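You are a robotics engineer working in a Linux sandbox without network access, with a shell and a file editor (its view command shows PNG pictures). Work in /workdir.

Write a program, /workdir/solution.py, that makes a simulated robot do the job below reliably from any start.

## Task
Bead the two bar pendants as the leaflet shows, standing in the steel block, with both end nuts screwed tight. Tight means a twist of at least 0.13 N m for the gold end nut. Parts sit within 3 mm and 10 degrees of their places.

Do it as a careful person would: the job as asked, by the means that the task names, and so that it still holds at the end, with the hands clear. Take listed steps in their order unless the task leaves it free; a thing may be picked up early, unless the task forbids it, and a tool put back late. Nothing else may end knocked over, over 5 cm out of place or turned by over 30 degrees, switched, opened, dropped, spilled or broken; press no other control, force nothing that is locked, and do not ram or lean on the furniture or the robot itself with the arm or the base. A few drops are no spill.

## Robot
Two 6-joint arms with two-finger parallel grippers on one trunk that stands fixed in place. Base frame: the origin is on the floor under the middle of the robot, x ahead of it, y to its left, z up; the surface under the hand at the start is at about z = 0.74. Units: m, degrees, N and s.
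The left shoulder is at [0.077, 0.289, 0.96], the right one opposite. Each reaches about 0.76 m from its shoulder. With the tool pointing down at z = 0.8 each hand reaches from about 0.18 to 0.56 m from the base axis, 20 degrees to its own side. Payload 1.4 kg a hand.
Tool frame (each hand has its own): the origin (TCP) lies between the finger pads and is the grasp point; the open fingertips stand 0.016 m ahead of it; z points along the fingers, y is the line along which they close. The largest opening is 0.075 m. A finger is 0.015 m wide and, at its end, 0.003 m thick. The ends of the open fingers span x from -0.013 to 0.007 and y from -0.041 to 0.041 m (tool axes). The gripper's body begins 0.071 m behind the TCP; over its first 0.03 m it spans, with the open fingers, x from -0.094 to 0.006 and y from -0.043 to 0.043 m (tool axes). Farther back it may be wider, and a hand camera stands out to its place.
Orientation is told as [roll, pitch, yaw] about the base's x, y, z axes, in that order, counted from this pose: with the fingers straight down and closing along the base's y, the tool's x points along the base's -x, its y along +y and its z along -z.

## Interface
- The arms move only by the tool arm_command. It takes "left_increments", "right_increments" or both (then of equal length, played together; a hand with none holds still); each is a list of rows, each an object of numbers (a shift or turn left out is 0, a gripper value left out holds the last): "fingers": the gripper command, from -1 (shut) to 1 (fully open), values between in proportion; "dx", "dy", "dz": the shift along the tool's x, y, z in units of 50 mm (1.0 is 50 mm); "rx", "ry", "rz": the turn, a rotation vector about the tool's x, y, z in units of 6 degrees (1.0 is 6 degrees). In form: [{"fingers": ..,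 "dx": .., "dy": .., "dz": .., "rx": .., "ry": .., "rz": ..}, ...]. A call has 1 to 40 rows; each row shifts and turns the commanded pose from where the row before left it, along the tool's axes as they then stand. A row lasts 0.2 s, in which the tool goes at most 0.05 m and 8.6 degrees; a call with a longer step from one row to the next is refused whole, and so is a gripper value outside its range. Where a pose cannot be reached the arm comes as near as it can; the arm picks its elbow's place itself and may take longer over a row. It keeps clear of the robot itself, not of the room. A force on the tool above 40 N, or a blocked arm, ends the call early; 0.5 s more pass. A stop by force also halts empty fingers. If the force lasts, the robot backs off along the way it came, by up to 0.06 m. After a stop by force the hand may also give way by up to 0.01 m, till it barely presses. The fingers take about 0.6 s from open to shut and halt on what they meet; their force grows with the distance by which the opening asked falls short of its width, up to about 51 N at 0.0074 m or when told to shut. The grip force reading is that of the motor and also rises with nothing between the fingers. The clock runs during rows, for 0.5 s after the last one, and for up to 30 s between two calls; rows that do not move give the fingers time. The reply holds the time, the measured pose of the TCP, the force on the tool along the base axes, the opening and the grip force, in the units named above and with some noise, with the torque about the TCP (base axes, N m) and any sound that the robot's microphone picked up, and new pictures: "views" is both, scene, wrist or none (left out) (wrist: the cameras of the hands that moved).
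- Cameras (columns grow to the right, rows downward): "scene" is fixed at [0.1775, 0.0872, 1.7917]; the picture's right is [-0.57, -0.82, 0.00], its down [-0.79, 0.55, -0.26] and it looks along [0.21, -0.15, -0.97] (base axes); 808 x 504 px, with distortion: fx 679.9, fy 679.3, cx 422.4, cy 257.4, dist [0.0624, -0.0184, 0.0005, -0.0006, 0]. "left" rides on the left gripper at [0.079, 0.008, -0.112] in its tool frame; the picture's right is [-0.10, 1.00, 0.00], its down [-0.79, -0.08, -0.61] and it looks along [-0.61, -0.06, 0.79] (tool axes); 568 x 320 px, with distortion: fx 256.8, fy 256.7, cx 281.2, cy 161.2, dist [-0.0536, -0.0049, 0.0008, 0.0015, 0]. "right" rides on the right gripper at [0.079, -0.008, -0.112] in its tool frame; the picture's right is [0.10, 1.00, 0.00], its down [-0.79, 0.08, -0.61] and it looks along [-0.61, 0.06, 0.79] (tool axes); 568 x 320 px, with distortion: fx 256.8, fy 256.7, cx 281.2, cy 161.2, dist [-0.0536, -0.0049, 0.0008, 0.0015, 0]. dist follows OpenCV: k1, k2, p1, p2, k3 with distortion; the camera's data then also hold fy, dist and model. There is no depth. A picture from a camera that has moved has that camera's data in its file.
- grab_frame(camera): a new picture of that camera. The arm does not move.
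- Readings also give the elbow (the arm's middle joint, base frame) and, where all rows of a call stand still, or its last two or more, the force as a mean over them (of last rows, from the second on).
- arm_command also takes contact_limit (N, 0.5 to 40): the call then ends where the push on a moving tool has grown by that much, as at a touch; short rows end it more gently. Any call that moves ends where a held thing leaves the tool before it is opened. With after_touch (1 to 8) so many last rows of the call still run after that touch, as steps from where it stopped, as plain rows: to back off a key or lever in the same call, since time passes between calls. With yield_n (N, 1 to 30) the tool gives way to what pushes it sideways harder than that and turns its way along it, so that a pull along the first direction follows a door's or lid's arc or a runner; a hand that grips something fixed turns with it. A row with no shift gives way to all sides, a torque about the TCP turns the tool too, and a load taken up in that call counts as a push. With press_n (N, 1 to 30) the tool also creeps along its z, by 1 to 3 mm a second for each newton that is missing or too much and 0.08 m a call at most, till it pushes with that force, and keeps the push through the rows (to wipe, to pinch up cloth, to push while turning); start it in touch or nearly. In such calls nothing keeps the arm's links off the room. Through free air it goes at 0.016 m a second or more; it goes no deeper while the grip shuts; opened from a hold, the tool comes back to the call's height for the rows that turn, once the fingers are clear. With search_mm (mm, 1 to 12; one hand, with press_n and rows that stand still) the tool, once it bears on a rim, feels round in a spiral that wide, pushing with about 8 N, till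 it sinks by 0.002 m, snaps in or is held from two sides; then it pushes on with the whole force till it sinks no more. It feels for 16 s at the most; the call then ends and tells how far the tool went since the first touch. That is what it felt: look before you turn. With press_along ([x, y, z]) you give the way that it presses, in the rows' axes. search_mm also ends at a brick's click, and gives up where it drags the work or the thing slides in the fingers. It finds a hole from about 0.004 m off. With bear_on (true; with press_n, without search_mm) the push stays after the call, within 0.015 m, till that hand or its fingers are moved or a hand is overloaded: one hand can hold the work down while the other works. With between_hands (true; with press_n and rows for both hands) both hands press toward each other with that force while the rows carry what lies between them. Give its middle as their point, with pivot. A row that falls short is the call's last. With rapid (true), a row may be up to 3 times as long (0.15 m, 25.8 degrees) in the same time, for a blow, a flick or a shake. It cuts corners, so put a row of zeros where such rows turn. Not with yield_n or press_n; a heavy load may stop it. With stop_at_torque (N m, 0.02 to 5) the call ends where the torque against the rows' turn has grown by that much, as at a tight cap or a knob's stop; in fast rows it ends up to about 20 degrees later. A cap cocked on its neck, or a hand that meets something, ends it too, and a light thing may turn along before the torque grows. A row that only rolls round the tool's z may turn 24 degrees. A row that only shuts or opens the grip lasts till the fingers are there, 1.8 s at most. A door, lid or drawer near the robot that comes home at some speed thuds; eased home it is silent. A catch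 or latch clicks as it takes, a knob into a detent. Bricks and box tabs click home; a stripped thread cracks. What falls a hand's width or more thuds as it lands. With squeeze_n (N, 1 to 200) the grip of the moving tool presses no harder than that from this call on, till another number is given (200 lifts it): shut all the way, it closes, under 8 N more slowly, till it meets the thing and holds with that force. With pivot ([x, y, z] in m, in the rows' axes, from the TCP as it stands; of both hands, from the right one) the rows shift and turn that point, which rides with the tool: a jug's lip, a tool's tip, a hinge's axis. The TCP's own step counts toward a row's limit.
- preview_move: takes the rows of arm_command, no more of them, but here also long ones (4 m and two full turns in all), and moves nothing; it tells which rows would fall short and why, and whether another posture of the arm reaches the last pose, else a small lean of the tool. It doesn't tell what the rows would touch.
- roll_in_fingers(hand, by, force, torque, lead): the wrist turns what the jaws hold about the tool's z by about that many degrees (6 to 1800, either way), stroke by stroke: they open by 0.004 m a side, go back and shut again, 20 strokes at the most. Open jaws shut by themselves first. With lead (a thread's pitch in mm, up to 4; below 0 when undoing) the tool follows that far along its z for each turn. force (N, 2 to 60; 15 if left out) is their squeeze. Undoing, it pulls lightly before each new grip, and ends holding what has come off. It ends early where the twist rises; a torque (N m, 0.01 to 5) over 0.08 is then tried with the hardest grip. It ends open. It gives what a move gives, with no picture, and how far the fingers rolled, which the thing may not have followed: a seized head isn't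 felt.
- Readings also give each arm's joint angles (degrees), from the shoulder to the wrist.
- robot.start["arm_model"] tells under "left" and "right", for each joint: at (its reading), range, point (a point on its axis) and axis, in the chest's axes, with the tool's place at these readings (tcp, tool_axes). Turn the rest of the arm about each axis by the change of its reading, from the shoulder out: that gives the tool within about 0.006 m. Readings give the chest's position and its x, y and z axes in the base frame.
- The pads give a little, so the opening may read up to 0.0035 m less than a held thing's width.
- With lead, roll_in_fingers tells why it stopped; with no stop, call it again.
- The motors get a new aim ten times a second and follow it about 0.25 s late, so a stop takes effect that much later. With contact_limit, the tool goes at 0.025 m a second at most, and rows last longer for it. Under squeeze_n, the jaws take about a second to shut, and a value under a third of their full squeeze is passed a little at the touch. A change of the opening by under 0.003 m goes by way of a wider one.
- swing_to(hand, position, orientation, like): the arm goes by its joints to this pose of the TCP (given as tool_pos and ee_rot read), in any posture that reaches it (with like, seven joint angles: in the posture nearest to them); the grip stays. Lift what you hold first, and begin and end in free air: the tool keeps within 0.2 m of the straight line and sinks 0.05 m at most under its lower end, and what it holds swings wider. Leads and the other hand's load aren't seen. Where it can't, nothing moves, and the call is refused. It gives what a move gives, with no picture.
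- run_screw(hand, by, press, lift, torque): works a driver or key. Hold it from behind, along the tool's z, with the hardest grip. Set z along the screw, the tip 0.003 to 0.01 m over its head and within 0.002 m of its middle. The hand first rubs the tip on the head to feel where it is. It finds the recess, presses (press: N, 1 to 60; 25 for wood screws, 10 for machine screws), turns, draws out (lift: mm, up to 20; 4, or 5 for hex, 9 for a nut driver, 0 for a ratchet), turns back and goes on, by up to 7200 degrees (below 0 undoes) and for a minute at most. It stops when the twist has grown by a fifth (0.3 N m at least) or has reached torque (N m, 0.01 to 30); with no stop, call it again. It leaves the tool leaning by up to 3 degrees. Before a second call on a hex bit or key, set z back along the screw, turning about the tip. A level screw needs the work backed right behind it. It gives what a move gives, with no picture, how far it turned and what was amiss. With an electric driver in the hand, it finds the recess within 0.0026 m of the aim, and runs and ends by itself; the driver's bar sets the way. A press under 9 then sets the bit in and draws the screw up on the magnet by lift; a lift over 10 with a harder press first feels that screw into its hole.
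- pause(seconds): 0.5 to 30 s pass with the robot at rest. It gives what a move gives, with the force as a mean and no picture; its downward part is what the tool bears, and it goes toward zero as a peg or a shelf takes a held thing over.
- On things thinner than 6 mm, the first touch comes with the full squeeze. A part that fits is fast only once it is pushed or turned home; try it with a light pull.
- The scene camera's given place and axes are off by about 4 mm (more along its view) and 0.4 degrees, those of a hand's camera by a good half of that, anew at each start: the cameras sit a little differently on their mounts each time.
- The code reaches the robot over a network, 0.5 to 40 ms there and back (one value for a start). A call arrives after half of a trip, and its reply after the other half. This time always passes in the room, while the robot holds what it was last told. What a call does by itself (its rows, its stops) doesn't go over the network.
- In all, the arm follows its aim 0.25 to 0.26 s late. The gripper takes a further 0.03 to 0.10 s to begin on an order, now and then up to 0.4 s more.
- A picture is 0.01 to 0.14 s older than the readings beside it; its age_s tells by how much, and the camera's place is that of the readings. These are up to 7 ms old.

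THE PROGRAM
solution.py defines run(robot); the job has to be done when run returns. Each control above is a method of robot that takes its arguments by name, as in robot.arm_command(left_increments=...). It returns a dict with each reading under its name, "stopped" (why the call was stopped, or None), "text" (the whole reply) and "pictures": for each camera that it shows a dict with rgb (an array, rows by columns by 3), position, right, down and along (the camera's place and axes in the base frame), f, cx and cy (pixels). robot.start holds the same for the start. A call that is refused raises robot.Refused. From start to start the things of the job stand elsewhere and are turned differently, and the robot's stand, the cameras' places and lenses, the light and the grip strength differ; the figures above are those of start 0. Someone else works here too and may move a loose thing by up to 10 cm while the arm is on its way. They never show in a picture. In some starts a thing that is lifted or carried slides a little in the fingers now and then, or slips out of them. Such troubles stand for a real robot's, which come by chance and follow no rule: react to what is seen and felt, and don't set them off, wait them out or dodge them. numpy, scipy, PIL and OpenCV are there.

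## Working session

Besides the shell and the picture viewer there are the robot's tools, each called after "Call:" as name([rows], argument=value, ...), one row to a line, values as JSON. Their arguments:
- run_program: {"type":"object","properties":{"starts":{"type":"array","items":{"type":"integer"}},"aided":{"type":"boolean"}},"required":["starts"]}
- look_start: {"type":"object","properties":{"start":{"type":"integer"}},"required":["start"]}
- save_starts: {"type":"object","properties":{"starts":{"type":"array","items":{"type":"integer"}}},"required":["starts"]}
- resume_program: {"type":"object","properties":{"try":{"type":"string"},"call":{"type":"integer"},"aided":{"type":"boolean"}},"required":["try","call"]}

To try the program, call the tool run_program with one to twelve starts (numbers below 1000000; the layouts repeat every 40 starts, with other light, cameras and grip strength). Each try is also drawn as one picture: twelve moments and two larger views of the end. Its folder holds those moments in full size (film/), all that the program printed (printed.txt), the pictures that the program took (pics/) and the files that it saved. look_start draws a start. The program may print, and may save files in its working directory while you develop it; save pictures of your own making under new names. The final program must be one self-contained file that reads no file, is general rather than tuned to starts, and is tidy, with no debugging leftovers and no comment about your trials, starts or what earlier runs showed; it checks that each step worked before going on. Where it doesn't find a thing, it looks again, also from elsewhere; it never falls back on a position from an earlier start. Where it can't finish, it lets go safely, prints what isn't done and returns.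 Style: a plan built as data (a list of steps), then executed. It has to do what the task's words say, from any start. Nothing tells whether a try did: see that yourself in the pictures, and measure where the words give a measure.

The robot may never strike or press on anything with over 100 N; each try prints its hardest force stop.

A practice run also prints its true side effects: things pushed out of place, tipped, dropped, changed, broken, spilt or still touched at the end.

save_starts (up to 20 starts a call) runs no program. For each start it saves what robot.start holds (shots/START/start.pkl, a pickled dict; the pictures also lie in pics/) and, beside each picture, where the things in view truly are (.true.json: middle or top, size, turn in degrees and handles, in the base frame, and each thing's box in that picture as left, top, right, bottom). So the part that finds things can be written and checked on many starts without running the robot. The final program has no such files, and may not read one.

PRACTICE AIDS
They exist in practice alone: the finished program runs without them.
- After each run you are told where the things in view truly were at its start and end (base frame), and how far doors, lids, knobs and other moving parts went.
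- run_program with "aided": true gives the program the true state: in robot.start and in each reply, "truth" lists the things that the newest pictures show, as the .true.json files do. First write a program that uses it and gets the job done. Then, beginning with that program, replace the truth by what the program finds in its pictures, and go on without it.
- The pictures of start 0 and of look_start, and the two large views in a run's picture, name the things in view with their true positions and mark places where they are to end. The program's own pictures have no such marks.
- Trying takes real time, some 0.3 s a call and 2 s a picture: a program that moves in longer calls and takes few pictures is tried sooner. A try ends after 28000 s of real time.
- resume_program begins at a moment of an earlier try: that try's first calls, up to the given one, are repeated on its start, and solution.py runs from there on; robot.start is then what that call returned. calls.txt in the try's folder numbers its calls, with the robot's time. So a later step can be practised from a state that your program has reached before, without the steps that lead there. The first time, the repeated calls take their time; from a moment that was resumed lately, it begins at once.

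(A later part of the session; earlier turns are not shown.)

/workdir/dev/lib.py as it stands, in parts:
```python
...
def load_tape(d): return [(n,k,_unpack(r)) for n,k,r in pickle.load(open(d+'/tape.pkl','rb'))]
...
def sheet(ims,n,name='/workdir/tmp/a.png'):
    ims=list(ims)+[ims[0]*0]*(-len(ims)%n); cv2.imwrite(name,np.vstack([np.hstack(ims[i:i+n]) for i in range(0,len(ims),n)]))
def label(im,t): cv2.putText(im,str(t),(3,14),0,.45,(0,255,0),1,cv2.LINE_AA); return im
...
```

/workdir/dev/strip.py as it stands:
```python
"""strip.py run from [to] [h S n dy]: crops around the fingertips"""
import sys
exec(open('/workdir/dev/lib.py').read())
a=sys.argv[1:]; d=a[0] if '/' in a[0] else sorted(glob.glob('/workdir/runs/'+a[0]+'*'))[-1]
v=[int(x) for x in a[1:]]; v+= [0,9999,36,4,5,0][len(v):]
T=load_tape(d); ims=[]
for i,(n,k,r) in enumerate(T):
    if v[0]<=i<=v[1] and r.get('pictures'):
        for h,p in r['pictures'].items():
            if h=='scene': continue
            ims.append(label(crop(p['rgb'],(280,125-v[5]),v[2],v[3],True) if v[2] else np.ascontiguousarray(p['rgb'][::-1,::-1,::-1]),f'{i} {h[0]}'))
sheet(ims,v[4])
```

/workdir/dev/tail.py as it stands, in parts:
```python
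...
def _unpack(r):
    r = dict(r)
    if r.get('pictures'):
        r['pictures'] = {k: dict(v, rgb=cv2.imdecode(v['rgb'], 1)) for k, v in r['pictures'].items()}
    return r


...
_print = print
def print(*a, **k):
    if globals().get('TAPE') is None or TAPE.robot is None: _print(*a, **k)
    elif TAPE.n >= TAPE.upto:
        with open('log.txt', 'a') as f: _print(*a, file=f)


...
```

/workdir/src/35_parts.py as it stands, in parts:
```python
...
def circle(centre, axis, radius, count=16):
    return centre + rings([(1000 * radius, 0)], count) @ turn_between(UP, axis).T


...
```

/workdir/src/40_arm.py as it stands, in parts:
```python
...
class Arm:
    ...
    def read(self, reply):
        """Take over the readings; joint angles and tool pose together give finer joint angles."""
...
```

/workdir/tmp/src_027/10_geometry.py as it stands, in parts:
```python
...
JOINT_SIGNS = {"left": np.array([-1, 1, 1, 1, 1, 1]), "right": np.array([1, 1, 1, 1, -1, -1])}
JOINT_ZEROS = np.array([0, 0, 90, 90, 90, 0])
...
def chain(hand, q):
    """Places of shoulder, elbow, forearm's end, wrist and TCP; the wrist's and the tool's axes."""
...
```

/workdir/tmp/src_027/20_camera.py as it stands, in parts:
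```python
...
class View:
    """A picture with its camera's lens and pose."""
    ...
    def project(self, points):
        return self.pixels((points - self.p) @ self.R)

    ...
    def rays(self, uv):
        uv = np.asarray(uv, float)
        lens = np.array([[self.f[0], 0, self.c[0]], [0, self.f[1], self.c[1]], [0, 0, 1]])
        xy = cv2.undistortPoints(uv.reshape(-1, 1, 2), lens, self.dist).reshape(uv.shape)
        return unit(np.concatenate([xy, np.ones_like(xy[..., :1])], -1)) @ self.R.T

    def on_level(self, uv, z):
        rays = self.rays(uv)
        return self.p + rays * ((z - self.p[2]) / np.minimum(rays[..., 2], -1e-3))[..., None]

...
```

```bash
cd /workdir; cut -c1-170 runs/028_start136/log.txt | grep -v -E "line up|look " | sed -n '1,12p;38,60p'; python3 dev/strip.py 028_start136 56 60 0 1 2; python3 - <<'E'
exec(open('/workdir/dev/lib.py').read())
T=load_tape('/workdir/runs/028_start136')
for x in T[58][2]['truth']: _print(x['name'],x['centre'],x['tilt'])
for i in (30,31): _print(T[i][0],str(T[i][1])[:300],[l for l in T[i][2]['text'].split('\n') if 'far as' in l])
E
```

```text
0 0 ===== seat bar left 0
5 13 board [ 0.33 -0.06  0.    0.33 -0.1   0.    0.33 -0.02  0.    0.32 -0.13 -0.05  0.36 -0.13 -0.13] [0.98 0.98 0.   0.89 0.  ]
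5 13 board at [319.63 -99.03   0.  ]
18 65 bar [0.22 0.34 0.   0.   0.   0.32 0.34 0.   0.22 0.29] [0.07 0.16 0.   0.   0.   0.23 0.25 0.   0.41 0.21]
18 65 bar [0.2  0.3  0.   0.   0.   0.35 0.32 0.   0.29 0.34] [0.06 0.12 0.   0.   0.   0.22 0.19 0.   0.45 0.29]
18 65 survey red:0.94/4.9 blue:0.91/4.9 black:0.87/4.9 blue:0.85/4.7 pink:0.82/5.0 yellow:0.79/5.0 green:0.77/5.0 purple:0.74/5.0 white:0.66/4.6 white:0.64/4.3 nut:0.63/4
18 65 parts bar[ 370. -329.] bar[ 370. -269.] red[187. -48.] blue[494.  14.] black[178. 150.] blue[ 192. -188.] pink[320. 172.] yellow[427.  51.] green[405.  85.] purple[
18 65 grip bar [ 369.63 -269.33  768.7 ] right [ 0. 21.] [ 1.   0.  13.6] True
19 79 sighted bar [ 0.19 -0.11  0.  ] 0.46 [ 369.81 -269.45  768.7 ]
23 84     down [-1.04  0.42 -0.88] [ 0.08  1.41  0.11 -0.07 -0.05 -0.02]
23 84 touch 0.9
24 85 sighted bar [0.4  0.03 0.  ] 0.44 [ 370.22 -269.42  768.7 ]
56 137 ===== string red left 0
56 137 grip red [186.63 -48.03 746.  ] left [-0. -7.] [-0.34  0.   12.15] False
58 154 sighted red [ 0.56 -1.07  0.  ] 0.07 [187.19 -49.1  746.  ]
string red (left): the red part is not where it was seen
58 154 ===== string red left 1
74 197 bar [0.12 0.14 0.   0.   0.   0.17 0.2  0.31 0.19 0.  ] [0.07 0.15 0.   0.   0.   0.26 0.37 0.45 0.36 0.  ]
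74 197 bar [0.14 0.16 0.   0.   0.   0.18 0.17 0.   0.29 0.13] [0.05 0.11 0.   0.   0.   0.27 0.29 0.   0.44 0.24]
74 197 survey black:0.91/4.9 blue:0.91/4.9 red:0.87/4.9 yellow:0.84/5.0 green:0.81/5.0 blue:0.80/4.5 pink:0.75/4.9 purple:0.69/4.9 white:0.62/4.2 nut:0.62/4.0 white:0.59/
74 197 parts black[178. 149.] blue[494.  14.] red[187. -49.] yellow[427.  51.] green[406.  85.] blue[ 192. -188.] pink[320. 171.] purple[265. 122.] white[ 272. -239.] nut
74 197 grip red [186.63 -48.53 746.  ] left [-0. -7.] [-0.34  0.   12.15] False
76 222 sighted red [ 1.69 -0.69  0.  ] 0.07 [188.32 -49.22 746.  ]
string red (left): the red part is not where it was seen
76 222 ===== string red left 2
92 264 bar [0.   0.13 0.17 0.   0.   0.2  0.16 0.   0.22 0.08] [0.   0.14 0.12 0.   0.   0.19 0.17 0.   0.39 0.23]
92 264 bar [0.15 0.17 0.   0.   0.   0.2  0.19 0.   0.24 0.  ] [0.06 0.11 0.   0.   0.   0.17 0.14 0.   0.4  0.  ]
92 264 survey blue:0.89/4.6 purple:0.84/4.9 green:0.80/4.9 yellow:0.80/4.9 pink:0.78/4.8 blue:0.71/3.9 white:0.66/4.5 white:0.64/4.4 nut:0.64/4.3 black:0.63/4.3 red:0.53/
92 264 parts blue[494.  13.] purple[265. 123.] green[406.  85.] yellow[427.  51.] pink[320. 171.] blue[ 192. -189.] white[238. -33.] white[ 273. -239.] nut[ 342. -192.] b
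92 264 grip red [187.13 -48.53 746.  ] left [-0. -7.] [-0.34  0.   12.15] False
94 291 sighted red [-3.3  -6.69  0.  ] 0.05 [183.83 -55.23 746.  ]
string red (left): the red part is not where it was seen
94 291 ===== string red left 3
99 305 board [ 0.33 -0.06  0.    0.33 -0.1   0.    0.33 -0.02  0.    0.34 -0.13 -0.08  0.32 -0.1  -0.05] [0.98 0.98 0.   0.   0.88]
99 305 board at [318.64 -99.15   0.  ]
gold pendant bar [0.335, -0.065, 0.802] 0
red bead [0.192, -0.049, 0.746] 0
white bead [0.243, -0.034, 0.756] 0
black bead [0.184, 0.148, 0.746] 0
white bead [0.278, -0.239, 0.756] 0
gold pendant bar [0.334, -0.136, 0.802] 0
green bead [0.411, 0.084, 0.756] 0
blue bead [0.498, 0.012, 0.746] 0
yellow bead [0.432, 0.05, 0.756] 0
blue bead [0.198, -0.189, 0.746] 0
gold end nut [0.346, -0.192, 0.758] 0
gold end nut [0.338, -0.418, 0.746] 90
grey beading board [0.325, -0.1, 0.752] 0
steel beading block [0.335, -0.1, 0.763] 0
purple bead [0.27, 0.122, 0.756] 0
pink bead [0.325, 0.17, 0.756] 0
arm_command {'right_increments': [{'dx': 0.06199999999999999, 'dy': -0.026, 'dz': 0.064, 'rx': 0.07666666666666667, 'ry': 0.06833333333333333, 'rz': -0.045000000000000005}, {'dx': 0.06, 'dy': -0.018, 'dz': 0.057999999999999996, 'rx': 0.07333333333333333, 'ry': 0.065, 'rz': -0.05333333333333334}], 'views': 'none []
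arm_command {'right_increments': [{'dx': 0.23399999999999999, 'dy': 0.054, 'dz': -0.09599999999999999, 'rx': -0.19999999999999998, 'ry': 0.48833333333333334, 'rz': -0.19999999999999998}, {'dx': 0.0, 'dy': -0.0, 'dz': 0.0, 'rx': -0.0, 'ry': -0.0, 'rz': -0.0}, {'dx': 0.0, 'dy': -0.0, 'dz': 0.0, 'rx': -0.0, 'ry':  ["right hand out of reach, approached as far as the arm can: row 1 (row 1: the arm would meet the robot's body; short by 0.008 m and 2.0 degrees)"]
```

View /workdir/tmp/a.png

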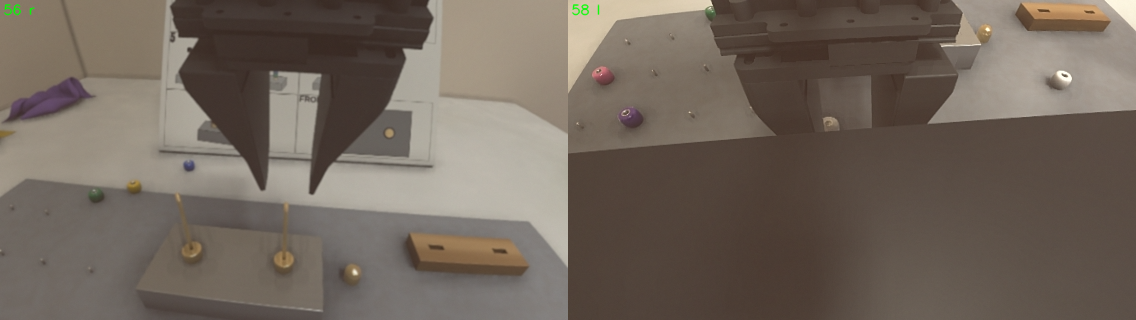

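```bash
cd /workdir; cat > tmp/t.py <<'E'
exec(open('/workdir/dev/lib.py').read())
T=load_tape('/workdir/runs/028_start136')
ims=[]
for i in (58,76,94):
    v=View(T[i][2]['pictures']['left'])
    for u in (568-20,568-284,20):
        col=v.rgb[:,u].astype(float).mean(1); g=np.diff(col); k=150+np.argmax(g[150:230])+.5
        r=v.rays(np.array([[u,k]]))[0]
        _print(i,v.p.round(3),u,k,[(z,(v.p+r*(z-v.p[2])/r[2])[0].round(3)) for z in (.85,.84,.82,.8)])
for i in range(4,19):
    for h,p in (T[i][2].get('pictures') or {}).items():
        ims.append(label(cv2.resize(p['rgb'][::-1,::-1,::-1],None,fx=.5,fy=.5),f'{i} {np.round(p["position"],2)}'))
sheet(ims,4)
E
python3 tmp/t.py
```

```text
58 [ 0.12 -0.04  0.9 ] 548 167.5 [(0.85, np.float64(0.161)), (0.84, np.float64(0.17)), (0.82, np.float64(0.188)), (0.8, np.float64(0.206))]
58 [ 0.12 -0.04  0.9 ] 284 190.5 [(0.85, np.float64(0.158)), (0.84, np.float64(0.167)), (0.82, np.float64(0.183)), (0.8, np.float64(0.2))]
58 [ 0.12 -0.04  0.9 ] 20 208.5 [(0.85, np.float64(0.154)), (0.84, np.float64(0.162)), (0.82, np.float64(0.177)), (0.8, np.float64(0.192))]
76 [ 0.12 -0.04  0.9 ] 548 165.5 [(0.85, np.float64(0.162)), (0.84, np.float64(0.17)), (0.82, np.float64(0.188)), (0.8, np.float64(0.205))]
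76 [ 0.12 -0.04  0.9 ] 284 187.5 [(0.85, np.float64(0.158)), (0.84, np.float64(0.166)), (0.82, np.float64(0.183)), (0.8, np.float64(0.199))]
76 [ 0.12 -0.04  0.9 ] 20 206.5 [(0.85, np.float64(0.154)), (0.84, np.float64(0.162)), (0.82, np.float64(0.176)), (0.8, np.float64(0.191))]
94 [ 0.12 -0.04  0.9 ] 548 167.5 [(0.85, np.float64(0.161)), (0.84, np.float64(0.17)), (0.82, np.float64(0.188)), (0.8, np.float64(0.206))]
94 [ 0.12 -0.04  0.9 ] 284 189.5 [(0.85, np.float64(0.158)), (0.84, np.float64(0.167)), (0.82, np.float64(0.183)), (0.8, np.float64(0.2))]
94 [ 0.12 -0.04  0.9 ] 20 207.5 [(0.85, np.float64(0.154)), (0.84, np.float64(0.162)), (0.82, np.float64(0.177)), (0.8, np.float64(0.192))]
```

View /workdir/tmp/a.png

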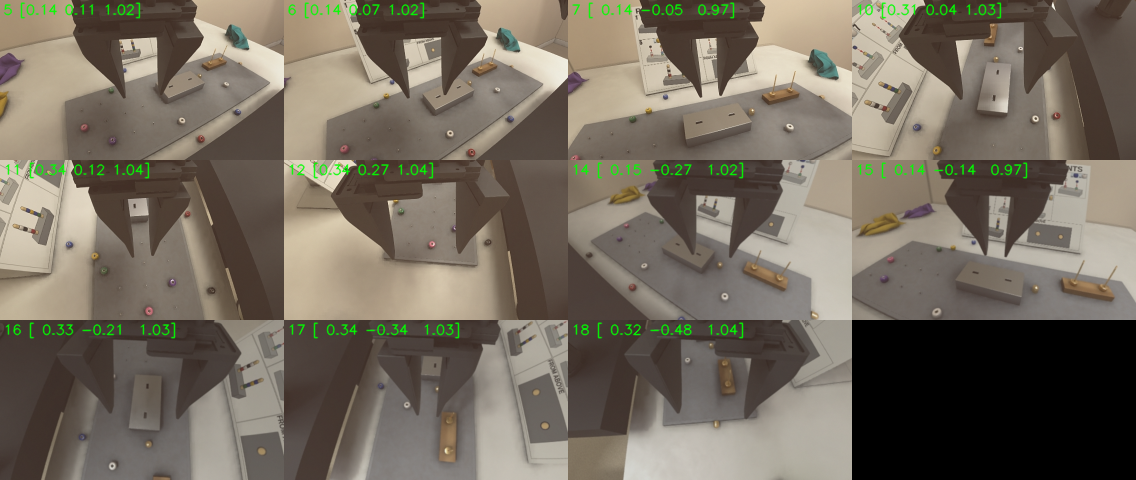

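```bash
cd /workdir; f=runs/028_start157/log.txt; awk '$1>=80 && $1<=92' $f | cut -c1-150 | grep -v colour; echo; awk '$1>=203 && $1<=210' $f | cut -c1-220| grep -v colour; echo; awk '$1>=126 && $1<=133' $f | cut -c1-220| grep -v colour;  echo; awk '$1>=306 && $1<=312' runs/028_start133/log.txt | cut -c1-260 | grep -v colour
```

```text
80 180 look l True 275/293
80 180 on bar red [-0.49 -0.39  0.  ] 0.99
80 180 ===== string green right 0
80 180 grip green [ 226.8  -210.63  746.  ] right [75. 12.] [ 0.58  0.   12.56] True
82 194 look r True 202/220
82 194 sighted green [0.35 0.42 0.  ] 1.16 [ 227.14 -210.21  746.  ]
83 196     line up [-21.19   0.54] [ 0.33  0.63  0.15 -0.68  0.35  0.04]
84 197     line up [0.78 0.96] [ 0.14 -0.2   0.03 -0.52  0.19 -0.08]
85 198     line up [ 6.73 -2.15] [-0.01  1.55  0.72  0.57 -1.06  0.34]
86 199     line up [ 5.2  -0.76] [ 0.2   0.14  0.16  1.5  -1.34  0.02]
87 200     line up [ 2.97 -0.21] [-0.15  0.01  0.03  1.73 -1.08  0.03]
88 201     line up [ 2.9  -0.58] [-0.01  0.01 -0.02  1.75 -0.2  -0.19]
89 202     line up [ 2.44 -0.41] [-0.07  0.07 -0.02  1.67 -0.28  0.08]
91 204     down [11.03  7.25  8.09] [ 0.    3.59  1.38 -1.33 -0.04  0.22]
91 204 touch -8.1
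91 204 ===== string green right 1

203 528 look r True 232/242
203 528 on bar white [ 0.24 -0.29  0.  ] 0.84
203 528 ===== string blue right 0
203 528 grip blue [247.76  -8.29 746.  ] left [-150.   38.] [ 5.72  0.   10.26] False
205 558 look l True 148/159
205 558 sighted blue [ 0.19 -0.33  0.  ] 0.73 [247.95  -8.61 746.  ]
205 558 resting 1.88 1.63
206 560     line up [-7.59 -0.26] [-0.21  0.67 -0.6  -0.05  0.36 -0.42]
207 561     line up [ 1.1  -0.36] [-0.06  0.02  0.04 -0.12 -0.03 -0.01]
208 562     line up [-0.03 -0.01] [ 0.04  1.67  0.19 -0.54  0.18 -0.08]
209 564 short []
210 564     down [-4.01  1.32  0.86] [-0.02  0.    0.   -0.05 -0.04  0.08]
210 564 touch -0.9

126 310 look l True 377/384
129 316 look l True 170/207
130 319 look l True 89/127
131 321 look l True 71/118
131 321 bar [0.21 0.17 0.   0.22 0.08 0.   0.15 0.1  0.   0.  ] [0.16 0.17 0.   0.38 0.23 0.   0.15 0.11 0.   0.  ]
131 321 bar [0.21 0.2  0.   0.24 0.   0.16 0.18 0.   0.   0.  ] [0.15 0.13 0.   0.39 0.   0.06 0.12 0.   0.   0.  ]
131 321 survey green:0.89/4.7 blue:0.85/4.8 purple:0.81/5.0 pink:0.80/4.8 black:0.80/5.0 yellow:0.77/4.9 nut:0.66/4.6 blue:0.66/4.5 white:0.52/3.2 nut:0.49/2.8 white:0.44/2.4
131 321 parts green[ 225. -225.] blue[243. -10.] purple[307. 121.] pink[362. 168.] black[562. 129.] yellow[228. 222.] nut[ 315. -221.] blue[441. -49.] white[459.  10.] nut[ 401. -431.] white[514. -66.]
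131 321 grip green [ 225.3  -225.13  746.  ] left [-105.   33.] [ 1.52  0.   13.38] False
132 353 short ["left hand out of reach, approached as far as the arm can: row 19 (row 19: the arm would meet the robot's body; short by 0.006 m and 0.0 degrees)"]
133 354 ===== string green right 3

310 678 grip yellow [ 413.24 -147.79  756.  ] right [30. 21.] [ 1.    0.   13.07] True
311 685 short []
312 686 ===== string yellow right 1
```

```bash
cd /workdir; python3 - <<'E'
exec(open('/workdir/dev/lib.py').read())
T=load_tape('/workdir/runs/028_start157')
for i in (205,206,207,208,209,210,211):
    r=T[i][2]; _print(i,r['left_joint angles'],r['left_force'],r['left_tool_pos'],r['stopped'])
T=load_tape('/workdir/runs/028_start133')
for i in (310,311):
    r=T[i][2]; _print(i,r['left_joint angles'],r['left_force'],r['left_tool_pos'],r['left_ee_rot'],r['left_elbow'],r['stopped'],r['right_tool_pos'])
_print([(x['name'],x['centre'],x['yaw']) for n,k,r in T[:20] for x in r.get('truth') or [] if 'leaf' in x['name'] or 'board' in x['name']][:3])
E
awk '$1>=296 && $1<=310' runs/028_start133/log.txt | cut -c1-200 | grep -v -E "colour|line up"; ls runs/028*/holds.pkl | wc -l
```

```text
205 [48.8, 36.9, 0.0, 105.6, 43.9, 52.4, -102.4] [-2.6, 1.6, 2.2] [0.2455, -0.0145, 0.7818] None
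206 [48.9, 38.2, 0.0, 105.1, 42.3, 52.8, -102.8] [-0.7, 1.7, 0.7] [0.2495, -0.0184, 0.7743] None
207 [48.9, 38.2, 0.0, 105.1, 40.2, 52.8, -102.8] [0.6, -0.8, 0.0] [0.2557, -0.0248, 0.7742] None
208 [48.9, 38.9, 0.0, 104.9, 40.7, 52.6, -102.7] [-2.6, 2.0, 5.1] [0.253, -0.0228, 0.7708] None
209 [48.9, 40.9, 0.0, 104.9, 41.5, 51.8, -102.6] [0.7, -0.7, 1.7] [0.2449, -0.0165, 0.7597] stopped in row 4 (left hand): the force on the tool passed its limit at 40 N (the readings are from after the stop); the commanded pose is now the measured one
210 [48.8, 40.9, 0.0, 104.9, 41.5, 51.9, -102.7] [0.5, -0.7, 0.3] [0.245, -0.0163, 0.7597] None
211 [48.8, 40.9, 0.0, 104.9, 41.5, 51.9, -102.7] [0.7, 0.1, 0.5] [0.2451, -0.0162, 0.7597] None
310 [51.7, 72.3, 0.0, 37.3, 49.2, 89.7, 2.8] [4.0, -2.9, 1.1] [0.4097, -0.1483, 0.7748] [-1.4, -21.2, -48.7] [0.2312, 0.0877, 1.0418] None [0.2226, -0.424, 0.9704]
311 [-35.7, -16.2, 0.0, 119.5, 65.4, 91.0, 0.8] [-0.2, -0.4, 0.0] [0.2237, 0.4199, 0.9712] [0.8, -11.3, 36.5] [0.0163, 0.2697, 1.2143] stopped in row 28 (left hand): the arm was blocked (forearm on something outside); the commanded pose is now the measured one [0.2228, -0.4239, 0.9705]
[('grey beading board', [0.475, -0.15, 0.752], -90.0), ('grey beading board', [0.475, -0.15, 0.752], -90.0), ('grey beading board', [0.475, -0.15, 0.752], -90.0)]
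299 660     down [-0.55 -0.37 -0.69] [ 0.17  1.25 -0.08  0.12 -0.11 -0.03]
299 660 touch 0.7
300 661 look l True 160/230
300 661 sighted yellow [ 0.52 -0.44  0.  ] 0.89 [457.51 203.62 746.  ]
300 661 off [ 1.2  -0.09  0.33]
301 664 shut 14.1
302 665 look l True 190/244
302 665 hold [-0.86  0.   13.72] [-0.7   0.    0.26] 0.65
302 665 put down [ 415.97 -150.71  756.06] [-52.  21.] 1
305 672 look l True 285/345
305 672 hold [-0.98  0.   13.77] [-0.12  0.    0.04] 0.56
310 678 grip yellow [ 413.24 -147.79  756.  ] right [30. 21.] [ 1.    0.   13.07] True
10
```

```bash
cd /workdir; ls runs/028_start133 runs/028_start133/film | head -40; grep -i -E "hardest|force" runs/028_start157/printed.txt runs/028_start157/*.txt | head -5 | cut -c1-200; python3 - <<'E'
exec(open('/workdir/dev/lib.py').read())
T=load_tape('/workdir/runs/028_start133')
_print(len(T[311][1]['left_increments']), T[311][2]['text'][:900])
p=T[0][2]['pictures']['scene']; _print(p['position'],p['along'])
cv2.imwrite('/workdir/tmp/a.png',p['rgb'][...,::-1])
T=load_tape('/workdir/runs/028_start157')
_print(T[209][1]); _print(T[209][2]['text'][:700])
E
```

```text
runs/028_start133:
calls.txt
film
film.png
holds.pkl
log.txt
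pics
printed.txt
solution.py
tape.pkl

runs/028_start133/film:
00_0s.png
01_51s.png
02_102s.png
03_146s.png
04_203s.png
05_285s.png
06_447s.png
07_685s.png
08_940s.png
09_1101s.png
10_1304s.png
11_1504s.png
runs/028_start157/log.txt:!!!! stopped 209 stopped in row 4 (left hand): the force on the tool passed its limit at 40 N (the readings are from after the stop); the commanded pose is now the measured o
28 t: 685.0
left_tool_pos: [0.2237, 0.4199, 0.9712]
left_ee_rot: [0.8, -11.3, 36.5]
left_force: [-0.2, -0.4, 0.0]
left_moment: [-0.03, -0.01, 0.0]
left_opening: 0.0251
left_grip_force: 0.0
left_joint angles: [-35.7, -16.2, 0.0, 119.5, 65.4, 91.0, 0.8]
left_elbow: [0.0163, 0.2697, 1.2143]
right_tool_pos: [0.2228, -0.4239, 0.9705]
right_ee_rot: [-0.9, -13.8, -36.2]
right_force: [-0.4, -0.7, -0.1]
right_moment: [0.01, -0.03, -0.01]
right_opening: 0.0246
right_grip_force: 0.2
right_joint angles: [-36.6, -18.2, 0.0, 121.2, 63.2, 90.8, -0.3]
right_elbow: [0.0078, -0.2621, 1.212]
left joints allow a turn about the tool's z of: [130.0, -130.0]
the left forearm leant on something, up to 32 N
chest position: [0.0001, 0.0001, 0.96]
chest axes: [[1.0, 0.0, 0.0], [0.0, 1.0, 0.0], [0.0, 0.0, 1.0]]
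stops so far: 1
stopped in row 28 (left hand): the arm was blocked (forearm on something outside); the comma
[ 0.29 -0.94  1.19] [ 0.18  0.91 -0.38]
{'left_increments': [{'dx': 0.008, 'dy': -0.055999999999999994, 'dz': 0.049999999999999996, 'rx': 0.11333333333333334, 'ry': -0.055, 'rz': -0.09999999999999999}, {'dx': 0.033999999999999996, 'dy': -0.038, 'dz': 0.055999999999999994, 'rx': 0.06999999999999999, 'ry': -0.016666666666666666, 'rz': -0.055}, {'dx': 0.036, 'dy': -0.04, 'dz': 0.054, 'rx': 0.07166666666666667, 'ry': -0.015, 'rz': -0.055}, {'dx': 0.033999999999999996, 'dy': -0.04, 'dz': 0.055999999999999994, 'rx': 0.06999999999999999, 'ry': -0.016666666666666666, 'rz': -0.055}, {'dx': 0.033999999999999996, 'dy': -0.04, 'dz': 0.055999999999999994, 'rx': 0.07166666666666667, 'ry': -0.015, 'rz': -0.05666666666666667}], 'views': 'none'}
t: 563.7
left_tool_pos: [0.2449, -0.0165, 0.7597]
left_ee_rot: [0.7, -38.7, -149.2]
left_force: [0.7, -0.7, 1.7]
left_moment: [-0.01, -0.06, -0.01]
left_opening: 0.0218
left_grip_force: 0.1
left_joint angles: [48.9, 40.9, 0.0, 104.9, 41.5, 51.8, -102.6]
left_elbow: [0.1862, 0.1564, 1.1596]
right_tool_pos: [0.2255, -0.4263, 0.9692]
right_ee_rot: [-1.6, -13.6, -37.9]
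right_force: [0.3, 0.1, 0.7]
right_moment: [-0.01, -0.04, 0.03]
right_opening: 0.0245
right_grip_force: 0.0
right_joint angles: [-36.1, -17.1, 0.0, 120.7, 62.9, 92.1, 1.8]
right_elbow: [0.0125, -0.2658, 1.2112]
left joints allow a turn about the tool's z of: [10.0, -230.0]
chest position: [0.0001, 0.0001, 0.9599]
chest axes: [[1.0
```

```bash
cd /workdir; python3 - <<'E'
exec(open('/workdir/dev/lib.py').read())
a=cv2.imread('/workdir/tmp/a.png'); b=cv2.imread('/workdir/runs/028_start133/film/07_685s.png'); _print(a.shape,b.shape)
b=cv2.resize(b,(int(b.shape[1]*a.shape[0]/b.shape[0]),a.shape[0])); cv2.imwrite('/workdir/tmp/a.png',np.hstack([a,b]))
T=load_tape('/workdir/runs/028_start133'); _print(T[311][2]['text'][850:1400])
for i in (310,311):
    _print(i,[(x['name'],x['centre'],x.get('size')) for x in T[i][2]['truth'] if not any(w in x['name'] for w in ('bead','nut','bar'))])
E
grep -h "leant" -r runs/028*/calls.txt | head; python3 - <<'E'
import pickle,glob
for d in sorted(glob.glob('/workdir/runs/02[678]*')):
    try: T=pickle.load(open(d+'/tape.pkl','rb'))
    except Exception: continue
    for i,(n,k,r) in enumerate(T):
        if isinstance(r,dict) and 'leant' in r.get('text',''): print(d[-12:],i,[l for l in r['text'].split('\n') if 'leant' in l])
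E
```

```text
(504, 808, 3) (400, 640, 3)
 blocked (forearm on something outside); the commanded pose is now the measured one
310 []
311 []
028_start133 237 ['the left forearm leant on something, up to 10 N']
028_start133 238 ['the left forearm leant on something, up to 9 N']
028_start133 239 ['the left forearm leant on something, up to 8 N']
028_start133 240 ['the left forearm leant on something, up to 8 N']
028_start133 241 ['the left forearm leant on something, up to 8 N']
028_start133 242 ['the left forearm leant on something, up to 8 N']
028_start133 243 ['the left forearm leant on something, up to 8 N']
028_start133 244 ['the left forearm leant on something, up to 8 N']
028_start133 245 ['the left forearm leant on something, up to 8 N']
028_start133 246 ['the left forearm leant on something, up to 10 N']
028_start133 247 ['the left forearm leant on something, up to 9 N']
028_start133 248 ['the left forearm leant on something, up to 9 N']
028_start133 249 ['the left forearm leant on something, up to 9 N']
028_start133 250 ['the left forearm leant on something, up to 8 N']
028_start133 251 ['the left forearm leant on something, up to 9 N']
028_start133 252 ['the left forearm leant on something, up to 8 N']
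028_start133 253 ['the left forearm leant on something, up to 8 N']
028_start133 254 ['the left forearm leant on something, up to 8 N']
028_start133 255 ['the left forearm leant on something, up to 8 N']
028_start133 256 ['the left forearm leant on something, up to 8 N']
028_start133 257 ['the left forearm leant on something, up to 8 N']
028_start133 258 ['the left forearm leant on something, up to 8 N']
028_start133 259 ['the left forearm leant on something, up to 9 N']
028_start133 260 ['the left forearm leant on something, up to 8 N']
028_start133 273 ['the left forearm leant on something, up to 8 N']
028_start133 274 ['the left forearm leant on something, up to 8 N']
028_start133 275 ['the left forearm leant on something, up to 7 N']
028_start133 276 ['the left forearm leant on something, up to 8 N']
028_start133 277 ['the left forearm leant on something, up to 7 N']
028_start133 278 ['the left forearm leant on something, up to 7 N']
028_start133 279 ['the left forearm leant on something, up to 8 N']
028_start133 280 ['the left forearm leant on something, up to 7 N']
028_start133 281 ['the left forearm leant on something, up to 7 N']
028_start133 282 ['the left forearm leant on something, up to 7 N']
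028_start133 283 ['the left forearm leant on something, up to 8 N']
028_start133 284 ['the left forearm leant on something, up to 8 N']
028_start133 285 ['the left forearm leant on something, up to 8 N']
028_start133 286 ['the left forearm leant on something, up to 8 N']
028_start133 287 ['the left forearm leant on something, up to 8 N']
028_start133 288 ['the left forearm leant on something, up to 8 N']
028_start133 289 ['the left forearm leant on something, up to 7 N']
028_start133 290 ['the left forearm leant on something, up to 7 N']
028_start133 291 ['the left forearm leant on something, up to 7 N']
028_start133 292 ['the left forearm leant on something, up to 7 N']
028_start133 293 ['the left forearm leant on something, up to 9 N']
028_start133 294 ['the left forearm leant on something, up to 8 N']
028_start133 311 ['the left forearm leant on something, up to 32 N']
028_start133 426 ['the left forearm leant on something, up to 4 N']
028_start133 432 ['the left forearm leant on something, up to 4 N']
028_start133 433 ['the left forearm leant on something, up to 4 N']
028_start133 435 ['the left forearm leant on something, up to 5 N']
028_start133 436 ['the left forearm leant on something, up to 5 N']
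028_start133 437 ['the left forearm leant on something, up to 4 N']
028_start133 438 ['the left forearm leant on something, up to 8 N']
028_start133 454 ['the left forearm leant on something, up to 5 N']
028_start133 455 ['the left forearm leant on something, up to 4 N']
028_start133 456 ['the left forearm leant on something, up to 4 N']
028_start133 457 ['the left forearm leant on something, up to 5 N']
028_start133 458 ['the left forearm leant on something, up to 5 N']
028_start133 459 ['the left forearm leant on something, up to 5 N']
028_start133 460 ['the left forearm leant on something, up to 5 N']
028_start133 461 ['the left forearm leant on something, up to 5 N']
028_start133 462 ['the left forearm leant on something, up to 5 N']
028_start133 463 ['the left forearm leant on something, up to 6 N']
028_start133 464 ['the left forearm leant on something, up to 5 N']
028_start133 465 ['the left forearm leant on something, up to 5 N']
028_start133 466 ['the left forearm leant on something, up to 5 N']
028_start133 467 ['the left forearm leant on something, up to 5 N']
028_start133 468 ['the left forearm leant on something, up to 5 N']
028_start133 469 ['the left forearm leant on something, up to 5 N']
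028_start133 470 ['the left forearm leant on something, up to 5 N']
028_start133 471 ['the left forearm leant on something, up to 5 N']
028_start133 472 ['the left forearm leant on something, up to 5 N']
028_start133 473 ['the left forearm leant on something, up to 5 N']
028_start133 474 ['the left forearm leant on something, up to 5 N']
028_start133 475 ['the left forearm leant on something, up to 5 N']
028_start133 476 ['the left forearm leant on something, up to 8 N']
028_start133 477 ['the left forearm leant on something, up to 6 N']
028_start133 478 ['the left forearm leant on something, up to 5 N']
028_start133 479 ['the left forearm leant on something, up to 5 N']
028_start133 480 ['the left forearm leant on something, up to 5 N']
028_start133 481 ['the left forearm leant on something, up to 5 N']
028_start133 482 ['the left forearm leant on something, up to 5 N']
028_start133 483 ['the left forearm leant on something, up to 5 N']
028_start133 484 ['the left forearm leant on something, up to 5 N']
028_start133 485 ['the left forearm leant on something, up to 5 N']
028_start133 486 ['the left forearm leant on something, up to 6 N']
028_start133 487 ['the left forearm leant on something, up to 5 N']
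028_start133 488 ['the left forearm leant on something, up to 5 N']
028_start133 489 ['the left forearm leant on something, up to 5 N']
028_start133 490 ['the left forearm leant on something, up to 5 N']
028_start133 491 ['the left forearm leant on something, up to 5 N']
028_start133 492 ['the left forearm leant on something, up to 5 N']
028_start133 493 ['the left forearm leant on something, up to 5 N']
028_start133 494 ['the left forearm leant on something, up to 5 N']
028_start133 495 ['the left forearm leant on something, up to 6 N']
028_start133 496 ['the left forearm leant on something, up to 5 N']
028_start133 497 ['the left forearm leant on something, up to 5 N']
028_start133 498 ['the left forearm leant on something, up to 6 N']
028_start133 499 ['the left forearm leant on something, up to 5 N']
028_start133 500 ['the left forearm leant on something, up to 5 N']
028_start133 501 ['the left forearm leant on something, up to 5 N']
028_start133 502 ['the left forearm leant on something, up to 5 N']
028_start133 503 ['the left forearm leant on something, up to 5 N']
028_start133 504 ['the left forearm leant on something, up to 5 N']
028_start133 505 ['the left forearm leant on something, up to 6 N']
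028_start133 506 ['the left forearm leant on something, up to 5 N']
028_start133 507 ['the left forearm leant on something, up to 5 N']
028_start133 508 ['the left forearm leant on something, up to 6 N']
028_start133 509 ['the left forearm leant on something, up to 5 N']
028_start133 510 ['the left forearm leant on something, up to 5 N']
028_start133 511 ['the left forearm leant on something, up to 5 N']
028_start133 512 ['the left forearm leant on something, up to 5 N']
028_start133 513 ['the left forearm leant on something, up to 5 N']
028_start133 514 ['the left forearm leant on something, up to 6 N']
028_start133 515 ['the left forearm leant on something, up to 5 N']
028_start133 516 ['the left forearm leant on something, up to 5 N']
028_start133 517 ['the left forearm leant on something, up to 5 N']
028_start133 518 ['the left forearm leant on something, up to 5 N']
028_start133 519 ['the left forearm leant on something, up to 5 N']
028_start133 520 ['the left forearm leant on something, up to 5 N']
028_start133 521 ['the left forearm leant on something, up to 5 N']
028_start133 522 ['the left forearm leant on something, up to 5 N']
028_start133 523 ['the left forearm leant on something, up to 5 N']
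028_start133 524 ['the left forearm leant on something, up to 5 N']
028_start133 525 ['the left forearm leant on something, up to 5 N']
028_start133 526 ['the left forearm leant on something, up to 5 N']
028_start133 527 ['the left forearm leant on something, up to 5 N']
028_start133 528 ['the left forearm leant on something, up to 5 N']
028_start133 529 ['the left forearm leant on something, up to 5 N']
028_start133 530 ['the left forearm leant on something, up to 5 N']
028_start133 531 ['the left forearm leant on something, up to 5 N']
028_start133 532 ['the left forearm leant on something, up to 5 N']
028_start133 533 ['the left forearm leant on something, up to 5 N']
028_start133 534 ['the left forearm leant on something, up to 5 N']
028_start133 535 ['the left forearm leant on something, up to 5 N']
028_start133 536 ['the left forearm leant on something, up to 6 N']
028_start133 537 ['the left forearm leant on something, up to 5 N']
028_start133 538 ['the left forearm leant on something, up to 5 N']
028_start133 539 ['the left forearm leant on something, up to 5 N']
028_start133 540 ['the left forearm leant on something, up to 6 N']
028_start133 541 ['the left forearm leant on something, up to 6 N']
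028_start133 542 ['the left forearm leant on something, up to 5 N']
028_start133 543 ['the left forearm leant on something, up to 5 N']
028_start133 544 ['the left forearm leant on something, up to 6 N']
028_start133 545 ['the left forearm leant on something, up to 6 N']
028_start133 546 ['the left forearm leant on something, up to 6 N']
028_start133 547 ['the left forearm leant on something, up to 6 N']
028_start133 548 ['the left forearm leant on something, up to 5 N']
028_start133 549 ['the left forearm leant on something, up to 5 N']
028_start133 550 ['the left forearm leant on something, up to 7 N']
028_start133 551 ['the left forearm leant on something, up to 7 N']
028_start133 552 ['the left forearm leant on something, up to 5 N']
028_start133 553 ['the left forearm leant on something, up to 5 N']
028_start133 554 ['the left forearm leant on something, up to 6 N']
028_start133 555 ['the left forearm leant on something, up to 9 N']
028_start133 581 ['the left forearm leant on something, up to 4 N']
028_start133 583 ['the left forearm leant on something, up to 8 N']
028_start133 605 ['the left forearm leant on something, up to 9 N']
028_start134 111 ['the left forearm leant on something, up to 6 N']
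028_start134 112 ['the left forearm leant on something, up to 6 N']
```

View /workdir/tmp/a.png

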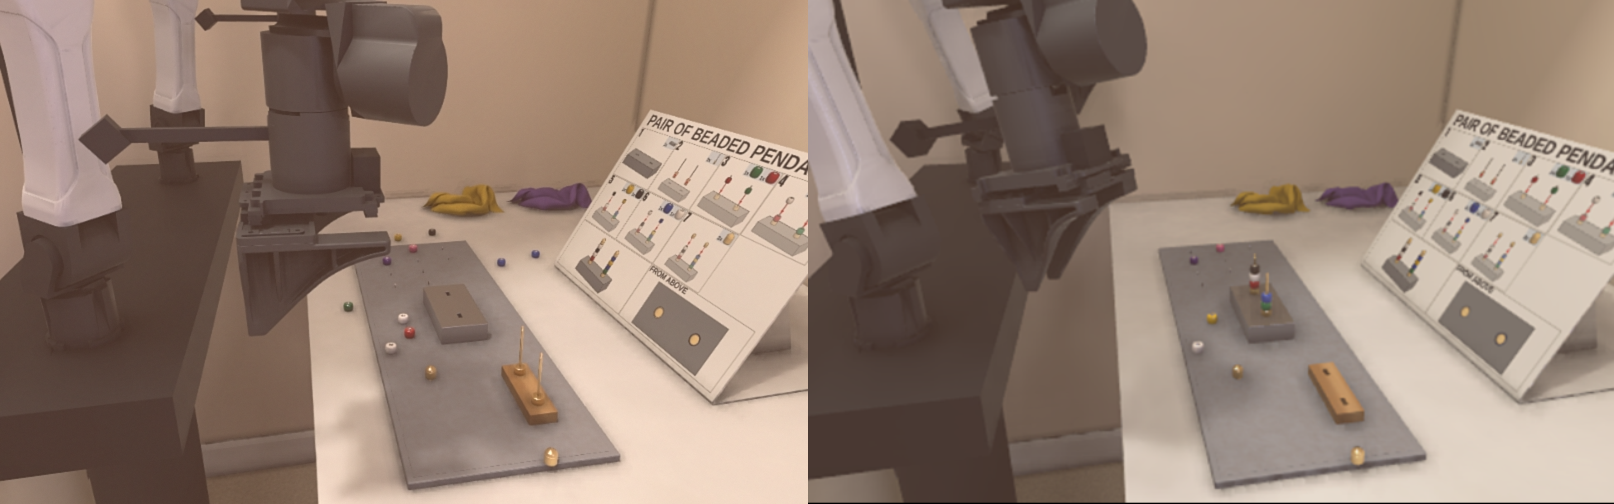

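```bash
cd /workdir; python3 - <<'E'
import pickle,glob,numpy as np
exec(open('/workdir/dev/lib.py').read())
for d in sorted(glob.glob('/workdir/runs/028*')):
    T=pickle.load(open(d+'/tape.pkl','rb')); last=None; parks=[]
    for i,(n,k,r) in enumerate(T):
        if not isinstance(r,dict) or 'left_elbow' not in r: continue
        if 'leant' in r.get('text','') :
            key=tuple(np.round(r['left_joint angles'])//3)
            if key!=last: _print(d[-3:],i,r['left_joint angles'],r['left_elbow'],r['left_tool_pos'],'right',r['right_tool_pos'],[l[-10:] for l in r['text'].split('\n') if 'leant' in l])
            last=key
        elif r['left_joint angles'][1]<-8: parks.append(tuple(r['left_joint angles'][:4]))
    _print('   ',d[-3:],'no lean at',sorted(set(parks),key=lambda q:q[1])[:2], 'scene',np.round(_unpack(T[0][2])['pictures']['scene']['position'],2))
E
```

```text
    121 no lean at [(-36.0, -16.9, 0.0, 120.4), (-35.9, -16.9, 0.0, 120.4)] scene [ 0.19 -0.28  1.8 ]
    122 no lean at [(-36.4, -17.5, 0.0, 121.2), (-36.4, -17.5, 0.0, 121.1)] scene [ 0.05 -0.74  1.08]
    124 no lean at [(-36.9, -17.1, 0.0, 120.3), (-36.8, -17.1, 0.0, 120.3)] scene [ 0.19 -0.6   1.52]
    125 no lean at [(-35.8, -17.1, 0.0, 120.5), (-35.8, -17.1, 0.0, 120.3)] scene [ 0.03 -0.77  1.2 ]
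    127 no lean at [(-36.7, -19.3, 0.0, 121.3), (-36.4, -19.0, 0.0, 121.0)] scene [ 0.18 -0.28  1.7 ]
    131 no lean at [(-36.3, -17.7, 0.0, 121.2), (-36.3, -17.6, 0.0, 121.1)] scene [-0.11 -0.63  1.34]
133 237 [-36.2, -16.6, 0.0, 119.6, 65.6, 90.9, 1.9] [0.0169, 0.268, 1.2145] [0.2216, 0.4196, 0.9726] right [0.2231, -0.4242, 0.9709] ['up to 10 N']
133 259 [-36.2, -16.6, 0.0, 119.4, 66.0, 90.8, 1.8] [0.0169, 0.268, 1.2145] [0.2209, 0.4191, 0.973] right [0.222, -0.423, 0.9708] [' up to 9 N']
133 260 [8.4, 45.1, 0.0, 87.7, 25.8, 87.8, -3.0] [0.2653, 0.2673, 1.1462] [0.5284, 0.2269, 0.7836] right [0.2221, -0.4232, 0.971] [' up to 8 N']
133 273 [-36.7, -17.3, 0.0, 121.2, 65.1, 90.6, 1.0] [0.0111, 0.264, 1.2124] [0.2174, 0.4181, 0.9673] right [0.222, -0.4235, 0.9723] [' up to 8 N']
133 278 [-36.7, -17.4, 0.0, 121.1, 65.5, 90.6, 1.0] [0.0111, 0.264, 1.2124] [0.2159, 0.4176, 0.9676] right [0.4107, -0.0893, 0.7754] [' up to 7 N']
133 294 [12.7, 32.1, 0.0, 111.5, 14.8, 89.2, 0.6] [0.2201, 0.2642, 1.1873] [0.4515, 0.2093, 0.7828] right [0.2222, -0.4235, 0.9694] [' up to 8 N']
133 311 [-35.7, -16.2, 0.0, 119.5, 65.4, 91.0, 0.8] [0.0163, 0.2697, 1.2143] [0.2237, 0.4199, 0.9712] right [0.2228, -0.4239, 0.9705] ['up to 32 N']
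133 426 [-35.9, -15.9, 0.0, 118.4, 66.2, 82.8, -1.6] [0.0122, 0.2678, 1.2126] [0.2368, 0.4035, 0.9769] right [0.4119, -0.1724, 0.7806] [' up to 4 N']
133 438 [45.0, 39.8, 0.0, 59.7, 65.0, 94.2, 22.1] [0.1922, 0.1645, 1.1642] [0.3861, -0.0325, 0.9382] right [0.2246, -0.4225, 0.971] [' up to 8 N']
133 454 [-35.5, -15.3, 0.0, 118.1, 66.0, 83.1, -2.6] [0.0209, 0.2685, 1.2156] [0.2378, 0.4047, 0.9753] right [0.4036, -0.1718, 0.7943] [' up to 5 N']
133 486 [-35.7, -15.5, 0.0, 118.2, 66.3, 83.2, -2.5] [0.0185, 0.2694, 1.2124] [0.2364, 0.4047, 0.9757] right [0.4812, -0.1085, 0.874] [' up to 6 N']
133 555 [37.9, 41.0, 0.0, 58.4, 65.1, 92.5, 15.1] [0.2137, 0.1826, 1.1632] [0.4271, 0.0093, 0.9352] right [0.2244, -0.4225, 0.9711] [' up to 9 N']
133 581 [-35.6, -15.5, 0.0, 118.1, 66.2, 83.0, -1.8] [0.0171, 0.2721, 1.2149] [0.2375, 0.4038, 0.9761] right [0.4452, -0.4463, 0.9122] [' up to 4 N']
133 583 [51.4, 39.0, 0.0, 61.3, 65.0, 95.7, 28.2] [0.1757, 0.158, 1.1647] [0.3443, -0.0633, 0.9367] right [0.2234, -0.4234, 0.9706] [' up to 8 N']
133 605 [46.4, 44.1, 0.0, 54.3, 67.7, 94.7, 20.7] [0.2005, 0.1509, 1.1498] [0.3847, -0.0434, 0.9292] right [0.2247, -0.4242, 0.9702] [' up to 9 N']
    133 no lean at [(-35.1, -17.8, 0.0, 120.4), (-35.2, -17.7, 0.0, 120.3)] scene [ 0.29 -0.94  1.19]
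134 111 [39.1, 52.2, 0.0, 91.6, 66.5, 99.6, -20.6] [0.2379, 0.1543, 1.1224] [0.2945, 0.1649, 0.777] right [0.2148, -0.4161, 0.969] [' up to 6 N']
    134 no lean at [(-35.9, -17.1, 0.0, 120.1), (-35.9, -17.0, 0.0, 120.1)] scene [ 0.31 -0.69  1.36]
    136 no lean at [(-34.7, -19.1, 0.0, 120.7), (-34.7, -19.0, 0.0, 120.8)] scene [ 0.13 -0.95  1.2 ]
    140 no lean at [(-36.3, -18.7, 0.0, 120.5), (-36.3, -18.6, 0.0, 120.5)] scene [ 0.26 -0.9   1.19]
    145 no lean at [(-35.2, -17.1, 0.0, 119.5), (-35.2, -17.1, 0.0, 119.6)] scene [0.23 0.49 1.54]
    157 no lean at [(-37.0, -18.0, 0.0, 120.5), (-36.9, -18.0, 0.0, 120.5)] scene [-0.05 -0.87  1.13]
```

```bash
cd /workdir; python3 - <<'E'
exec(open('/workdir/dev/lib.py').read())
T=load_tape('/workdir/runs/028_start133')
v=View(T[0][2]['pictures']['scene'])
_print(v.on_level(np.array([[400,195.],[560,185],[305,200]]),.74).round(3))
L=pickle.load(open('/workdir/dev/layouts.pkl','rb')); _print(type(L), list(L[0])[:3] if not isinstance(L[0],dict) else list(L[0].keys())[:20])
out=[]
for i in range(40):
    s=pickle.load(open(f'/workdir/shots/{i}/start.pkl','rb'))
    b=[x for x in (L[i] if not isinstance(L[i],dict) else L[i].values()) if 'board' in x['name']][0]['centre']
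    out.append((b[1],b[0],i,s['left_tool_pos'][1],s['right_tool_pos'][1]))
for o in sorted(out): _print(o,end=' ')
T=load_tape('/workdir/runs/028_start134')
r=T[111][2]; _print('\n',r['left_ee_rot'],[(x['name'],x['centre'],x['tilt']) for x in r['truth'] if 'bar' in x['name'] or 'board' in x['name']])
E
awk '$1>=108 && $1<=114' runs/028_start134/log.txt | cut -c1-160 | grep -v -E "colour|line up"
```

```text
[[0.52 0.51 0.74]
 [0.93 0.52 0.74]
 [0.29 0.51 0.74]]
<class 'list'> [{'name': 'gold pendant bar', 'centre': [0.525, -0.17, 0.79], 'size': [0.014, 0.014, 0.076], 'yaw': -90.0, 'tilt': 0, 'foot_top_z': [0.752, 0.828], 'box': [426, 142, 435, 162]}, {'name': 'red bead', 'centre': [0.317, -0.056, 0.746], 'size': [0.015, 0.015, 0.012], 'yaw': 160.0, 'tilt': 0, 'foot_top_z': [0.74, 0.752], 'box': [442, 299, 452, 309]}, {'name': 'white bead', 'centre': [0.613, -0.058, 0.746], 'size': [0.015, 0.015, 0.012], 'yaw': 157.0, 'tilt': 0, 'foot_top_z': [0.74, 0.752], 'box': [339, 154, 348, 164]}]
(-0.15, 0.425, 23, 0.0716, -0.1681) (-0.15, 0.425, 29, 0.0041, -0.2725) (-0.15, 0.475, 13, 0.077, -0.1628) (-0.1, 0.325, 16, 0.0621, -0.2029) (-0.1, 0.325, 22, 0.0661, -0.2562) (-0.1, 0.375, 7, 0.4374, -0.2425) (-0.1, 0.375, 9, 0.0597, -0.1552) (-0.1, 0.375, 27, 0.1062, -0.2379) (-0.1, 0.375, 37, 0.029, -0.2651) (-0.1, 0.425, 5, 0.1355, -0.1586) (-0.1, 0.425, 11, 0.1466, -0.151) (-0.1, 0.475, 6, 0.106, -0.1427) (-0.1, 0.475, 10, 0.0981, -0.462) (-0.1, 0.475, 19, 0.1377, -0.4775) (-0.1, 0.475, 32, 0.098, -0.4838) (-0.05, 0.375, 4, 0.1277, -0.1538) (-0.05, 0.375, 30, 0.2029, -0.0938) (-0.05, 0.375, 38, 0.1111, -0.1768) (-0.05, 0.425, 17, 0.0952, -0.195) (-0.05, 0.475, 1, 0.1534, -0.4627) (-0.05, 0.475, 8, 0.1515, -0.4571) (-0.05, 0.475, 15, 0.1503, -0.4685) (-0.05, 0.475, 18, 0.1701, -0.1228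) (0.0, 0.375, 2, 0.2015, -0.0777) (0.0, 0.375, 14, 0.2661, -0.0113) (0.0, 0.375, 24, 0.1512, -0.0605) (0.0, 0.375, 33, 0.0796, -0.1595) (0.0, 0.375, 34, 0.0704, -0.1379) (0.0, 0.425, 21, 0.2097, -0.0918) (0.0, 0.425, 25, 0.1405, -0.47) (0.0, 0.425, 26, 0.2384, -0.4279) (0.0, 0.425, 36, 0.2219, -0.4299) (0.0, 0.475, 0, 0.1018, -0.4685) (0.0, 0.475, 28, 0.3128, -0.4037) (0.05, 0.375, 20, 0.1765, -0.0697) (0.05, 0.375, 35, 0.2437, -0.0612) (0.05, 0.375, 39, 0.1402, -0.437) (0.05, 0.425, 12, 0.1797, -0.4093) (0.05, 0.425, 31, 0.2367, -0.425) (0.05, 0.475, 3, 0.2288, -0.4384) 
 [-2.8, 31.6, -63.1] [('gold pendant bar', [0.385, 0.035, 0.802], 1), ('gold pendant bar', [0.384, -0.035, 0.802], 0), ('grey beading board', [0.375, 0.0, 0.752], 0)]
108 258 look l True 130/130
108 258 hold [ 1.54 -0.   11.75] [-1.57  0.    1.24] 0.68
108 258 put down [300.63 165.26 758.61] [-59. -28.] 156
110 270 look l True 91/98
110 270 hold [ 1.32 -0.25 11.63] [-0.22 -0.25 -0.12] 0.82
113 273 grip white [296.31 166.14 756.  ] right [60. 21.] [ 1.    0.   13.07] True
```

```bash
cd /workdir; python3 - <<'E'
exec(open('/workdir/dev/lib.py').read())
T=load_tape('/workdir/runs/028_start133'); r=T[0][2]
v=View(r['pictures']['scene']); im=v.rgb[...,::-1].copy()
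im=(255*(im/255.)**.6).astype(np.uint8)
_print(r['right_tool_pos'],r['right_ee_rot'],r['right_joint angles'])
q=np.radians(np.delete(r['right_joint angles'],2)-JOINT_ZEROS)*JOINT_SIGNS['right']
pts,wa,R=chain('right',q); p=pts[4]
im=cv2.resize(im,None,fx=2,fy=2,interpolation=cv2.INTER_CUBIC)
def dot(P,c,t=None):
    u=v.project(P)*2; cv2.circle(im,tuple(u.astype(int)),3,c,-1)
    if t: cv2.putText(im,t,tuple(u.astype(int)+3),0,.4,c)
for x in np.arange(-.16,.121,.02):
    for z in np.arange(-.26,.021,.02): dot(p+R@[x,0,z],(0,255,0) if round(x*100)%10 or round(z*100)%10 else (0,0,255))
for P in pts: dot(P,(255,0,0),'J')
cv2.imwrite('/workdir/tmp/a.png',im[:760,100:1100])
E
```

```text
[0.2468, -0.481, 0.9723] [-0.7, 0.3, -0.2] [-37.7, 4.4, 0.0, 101.7, 73.6, 90.8, -37.5]
```

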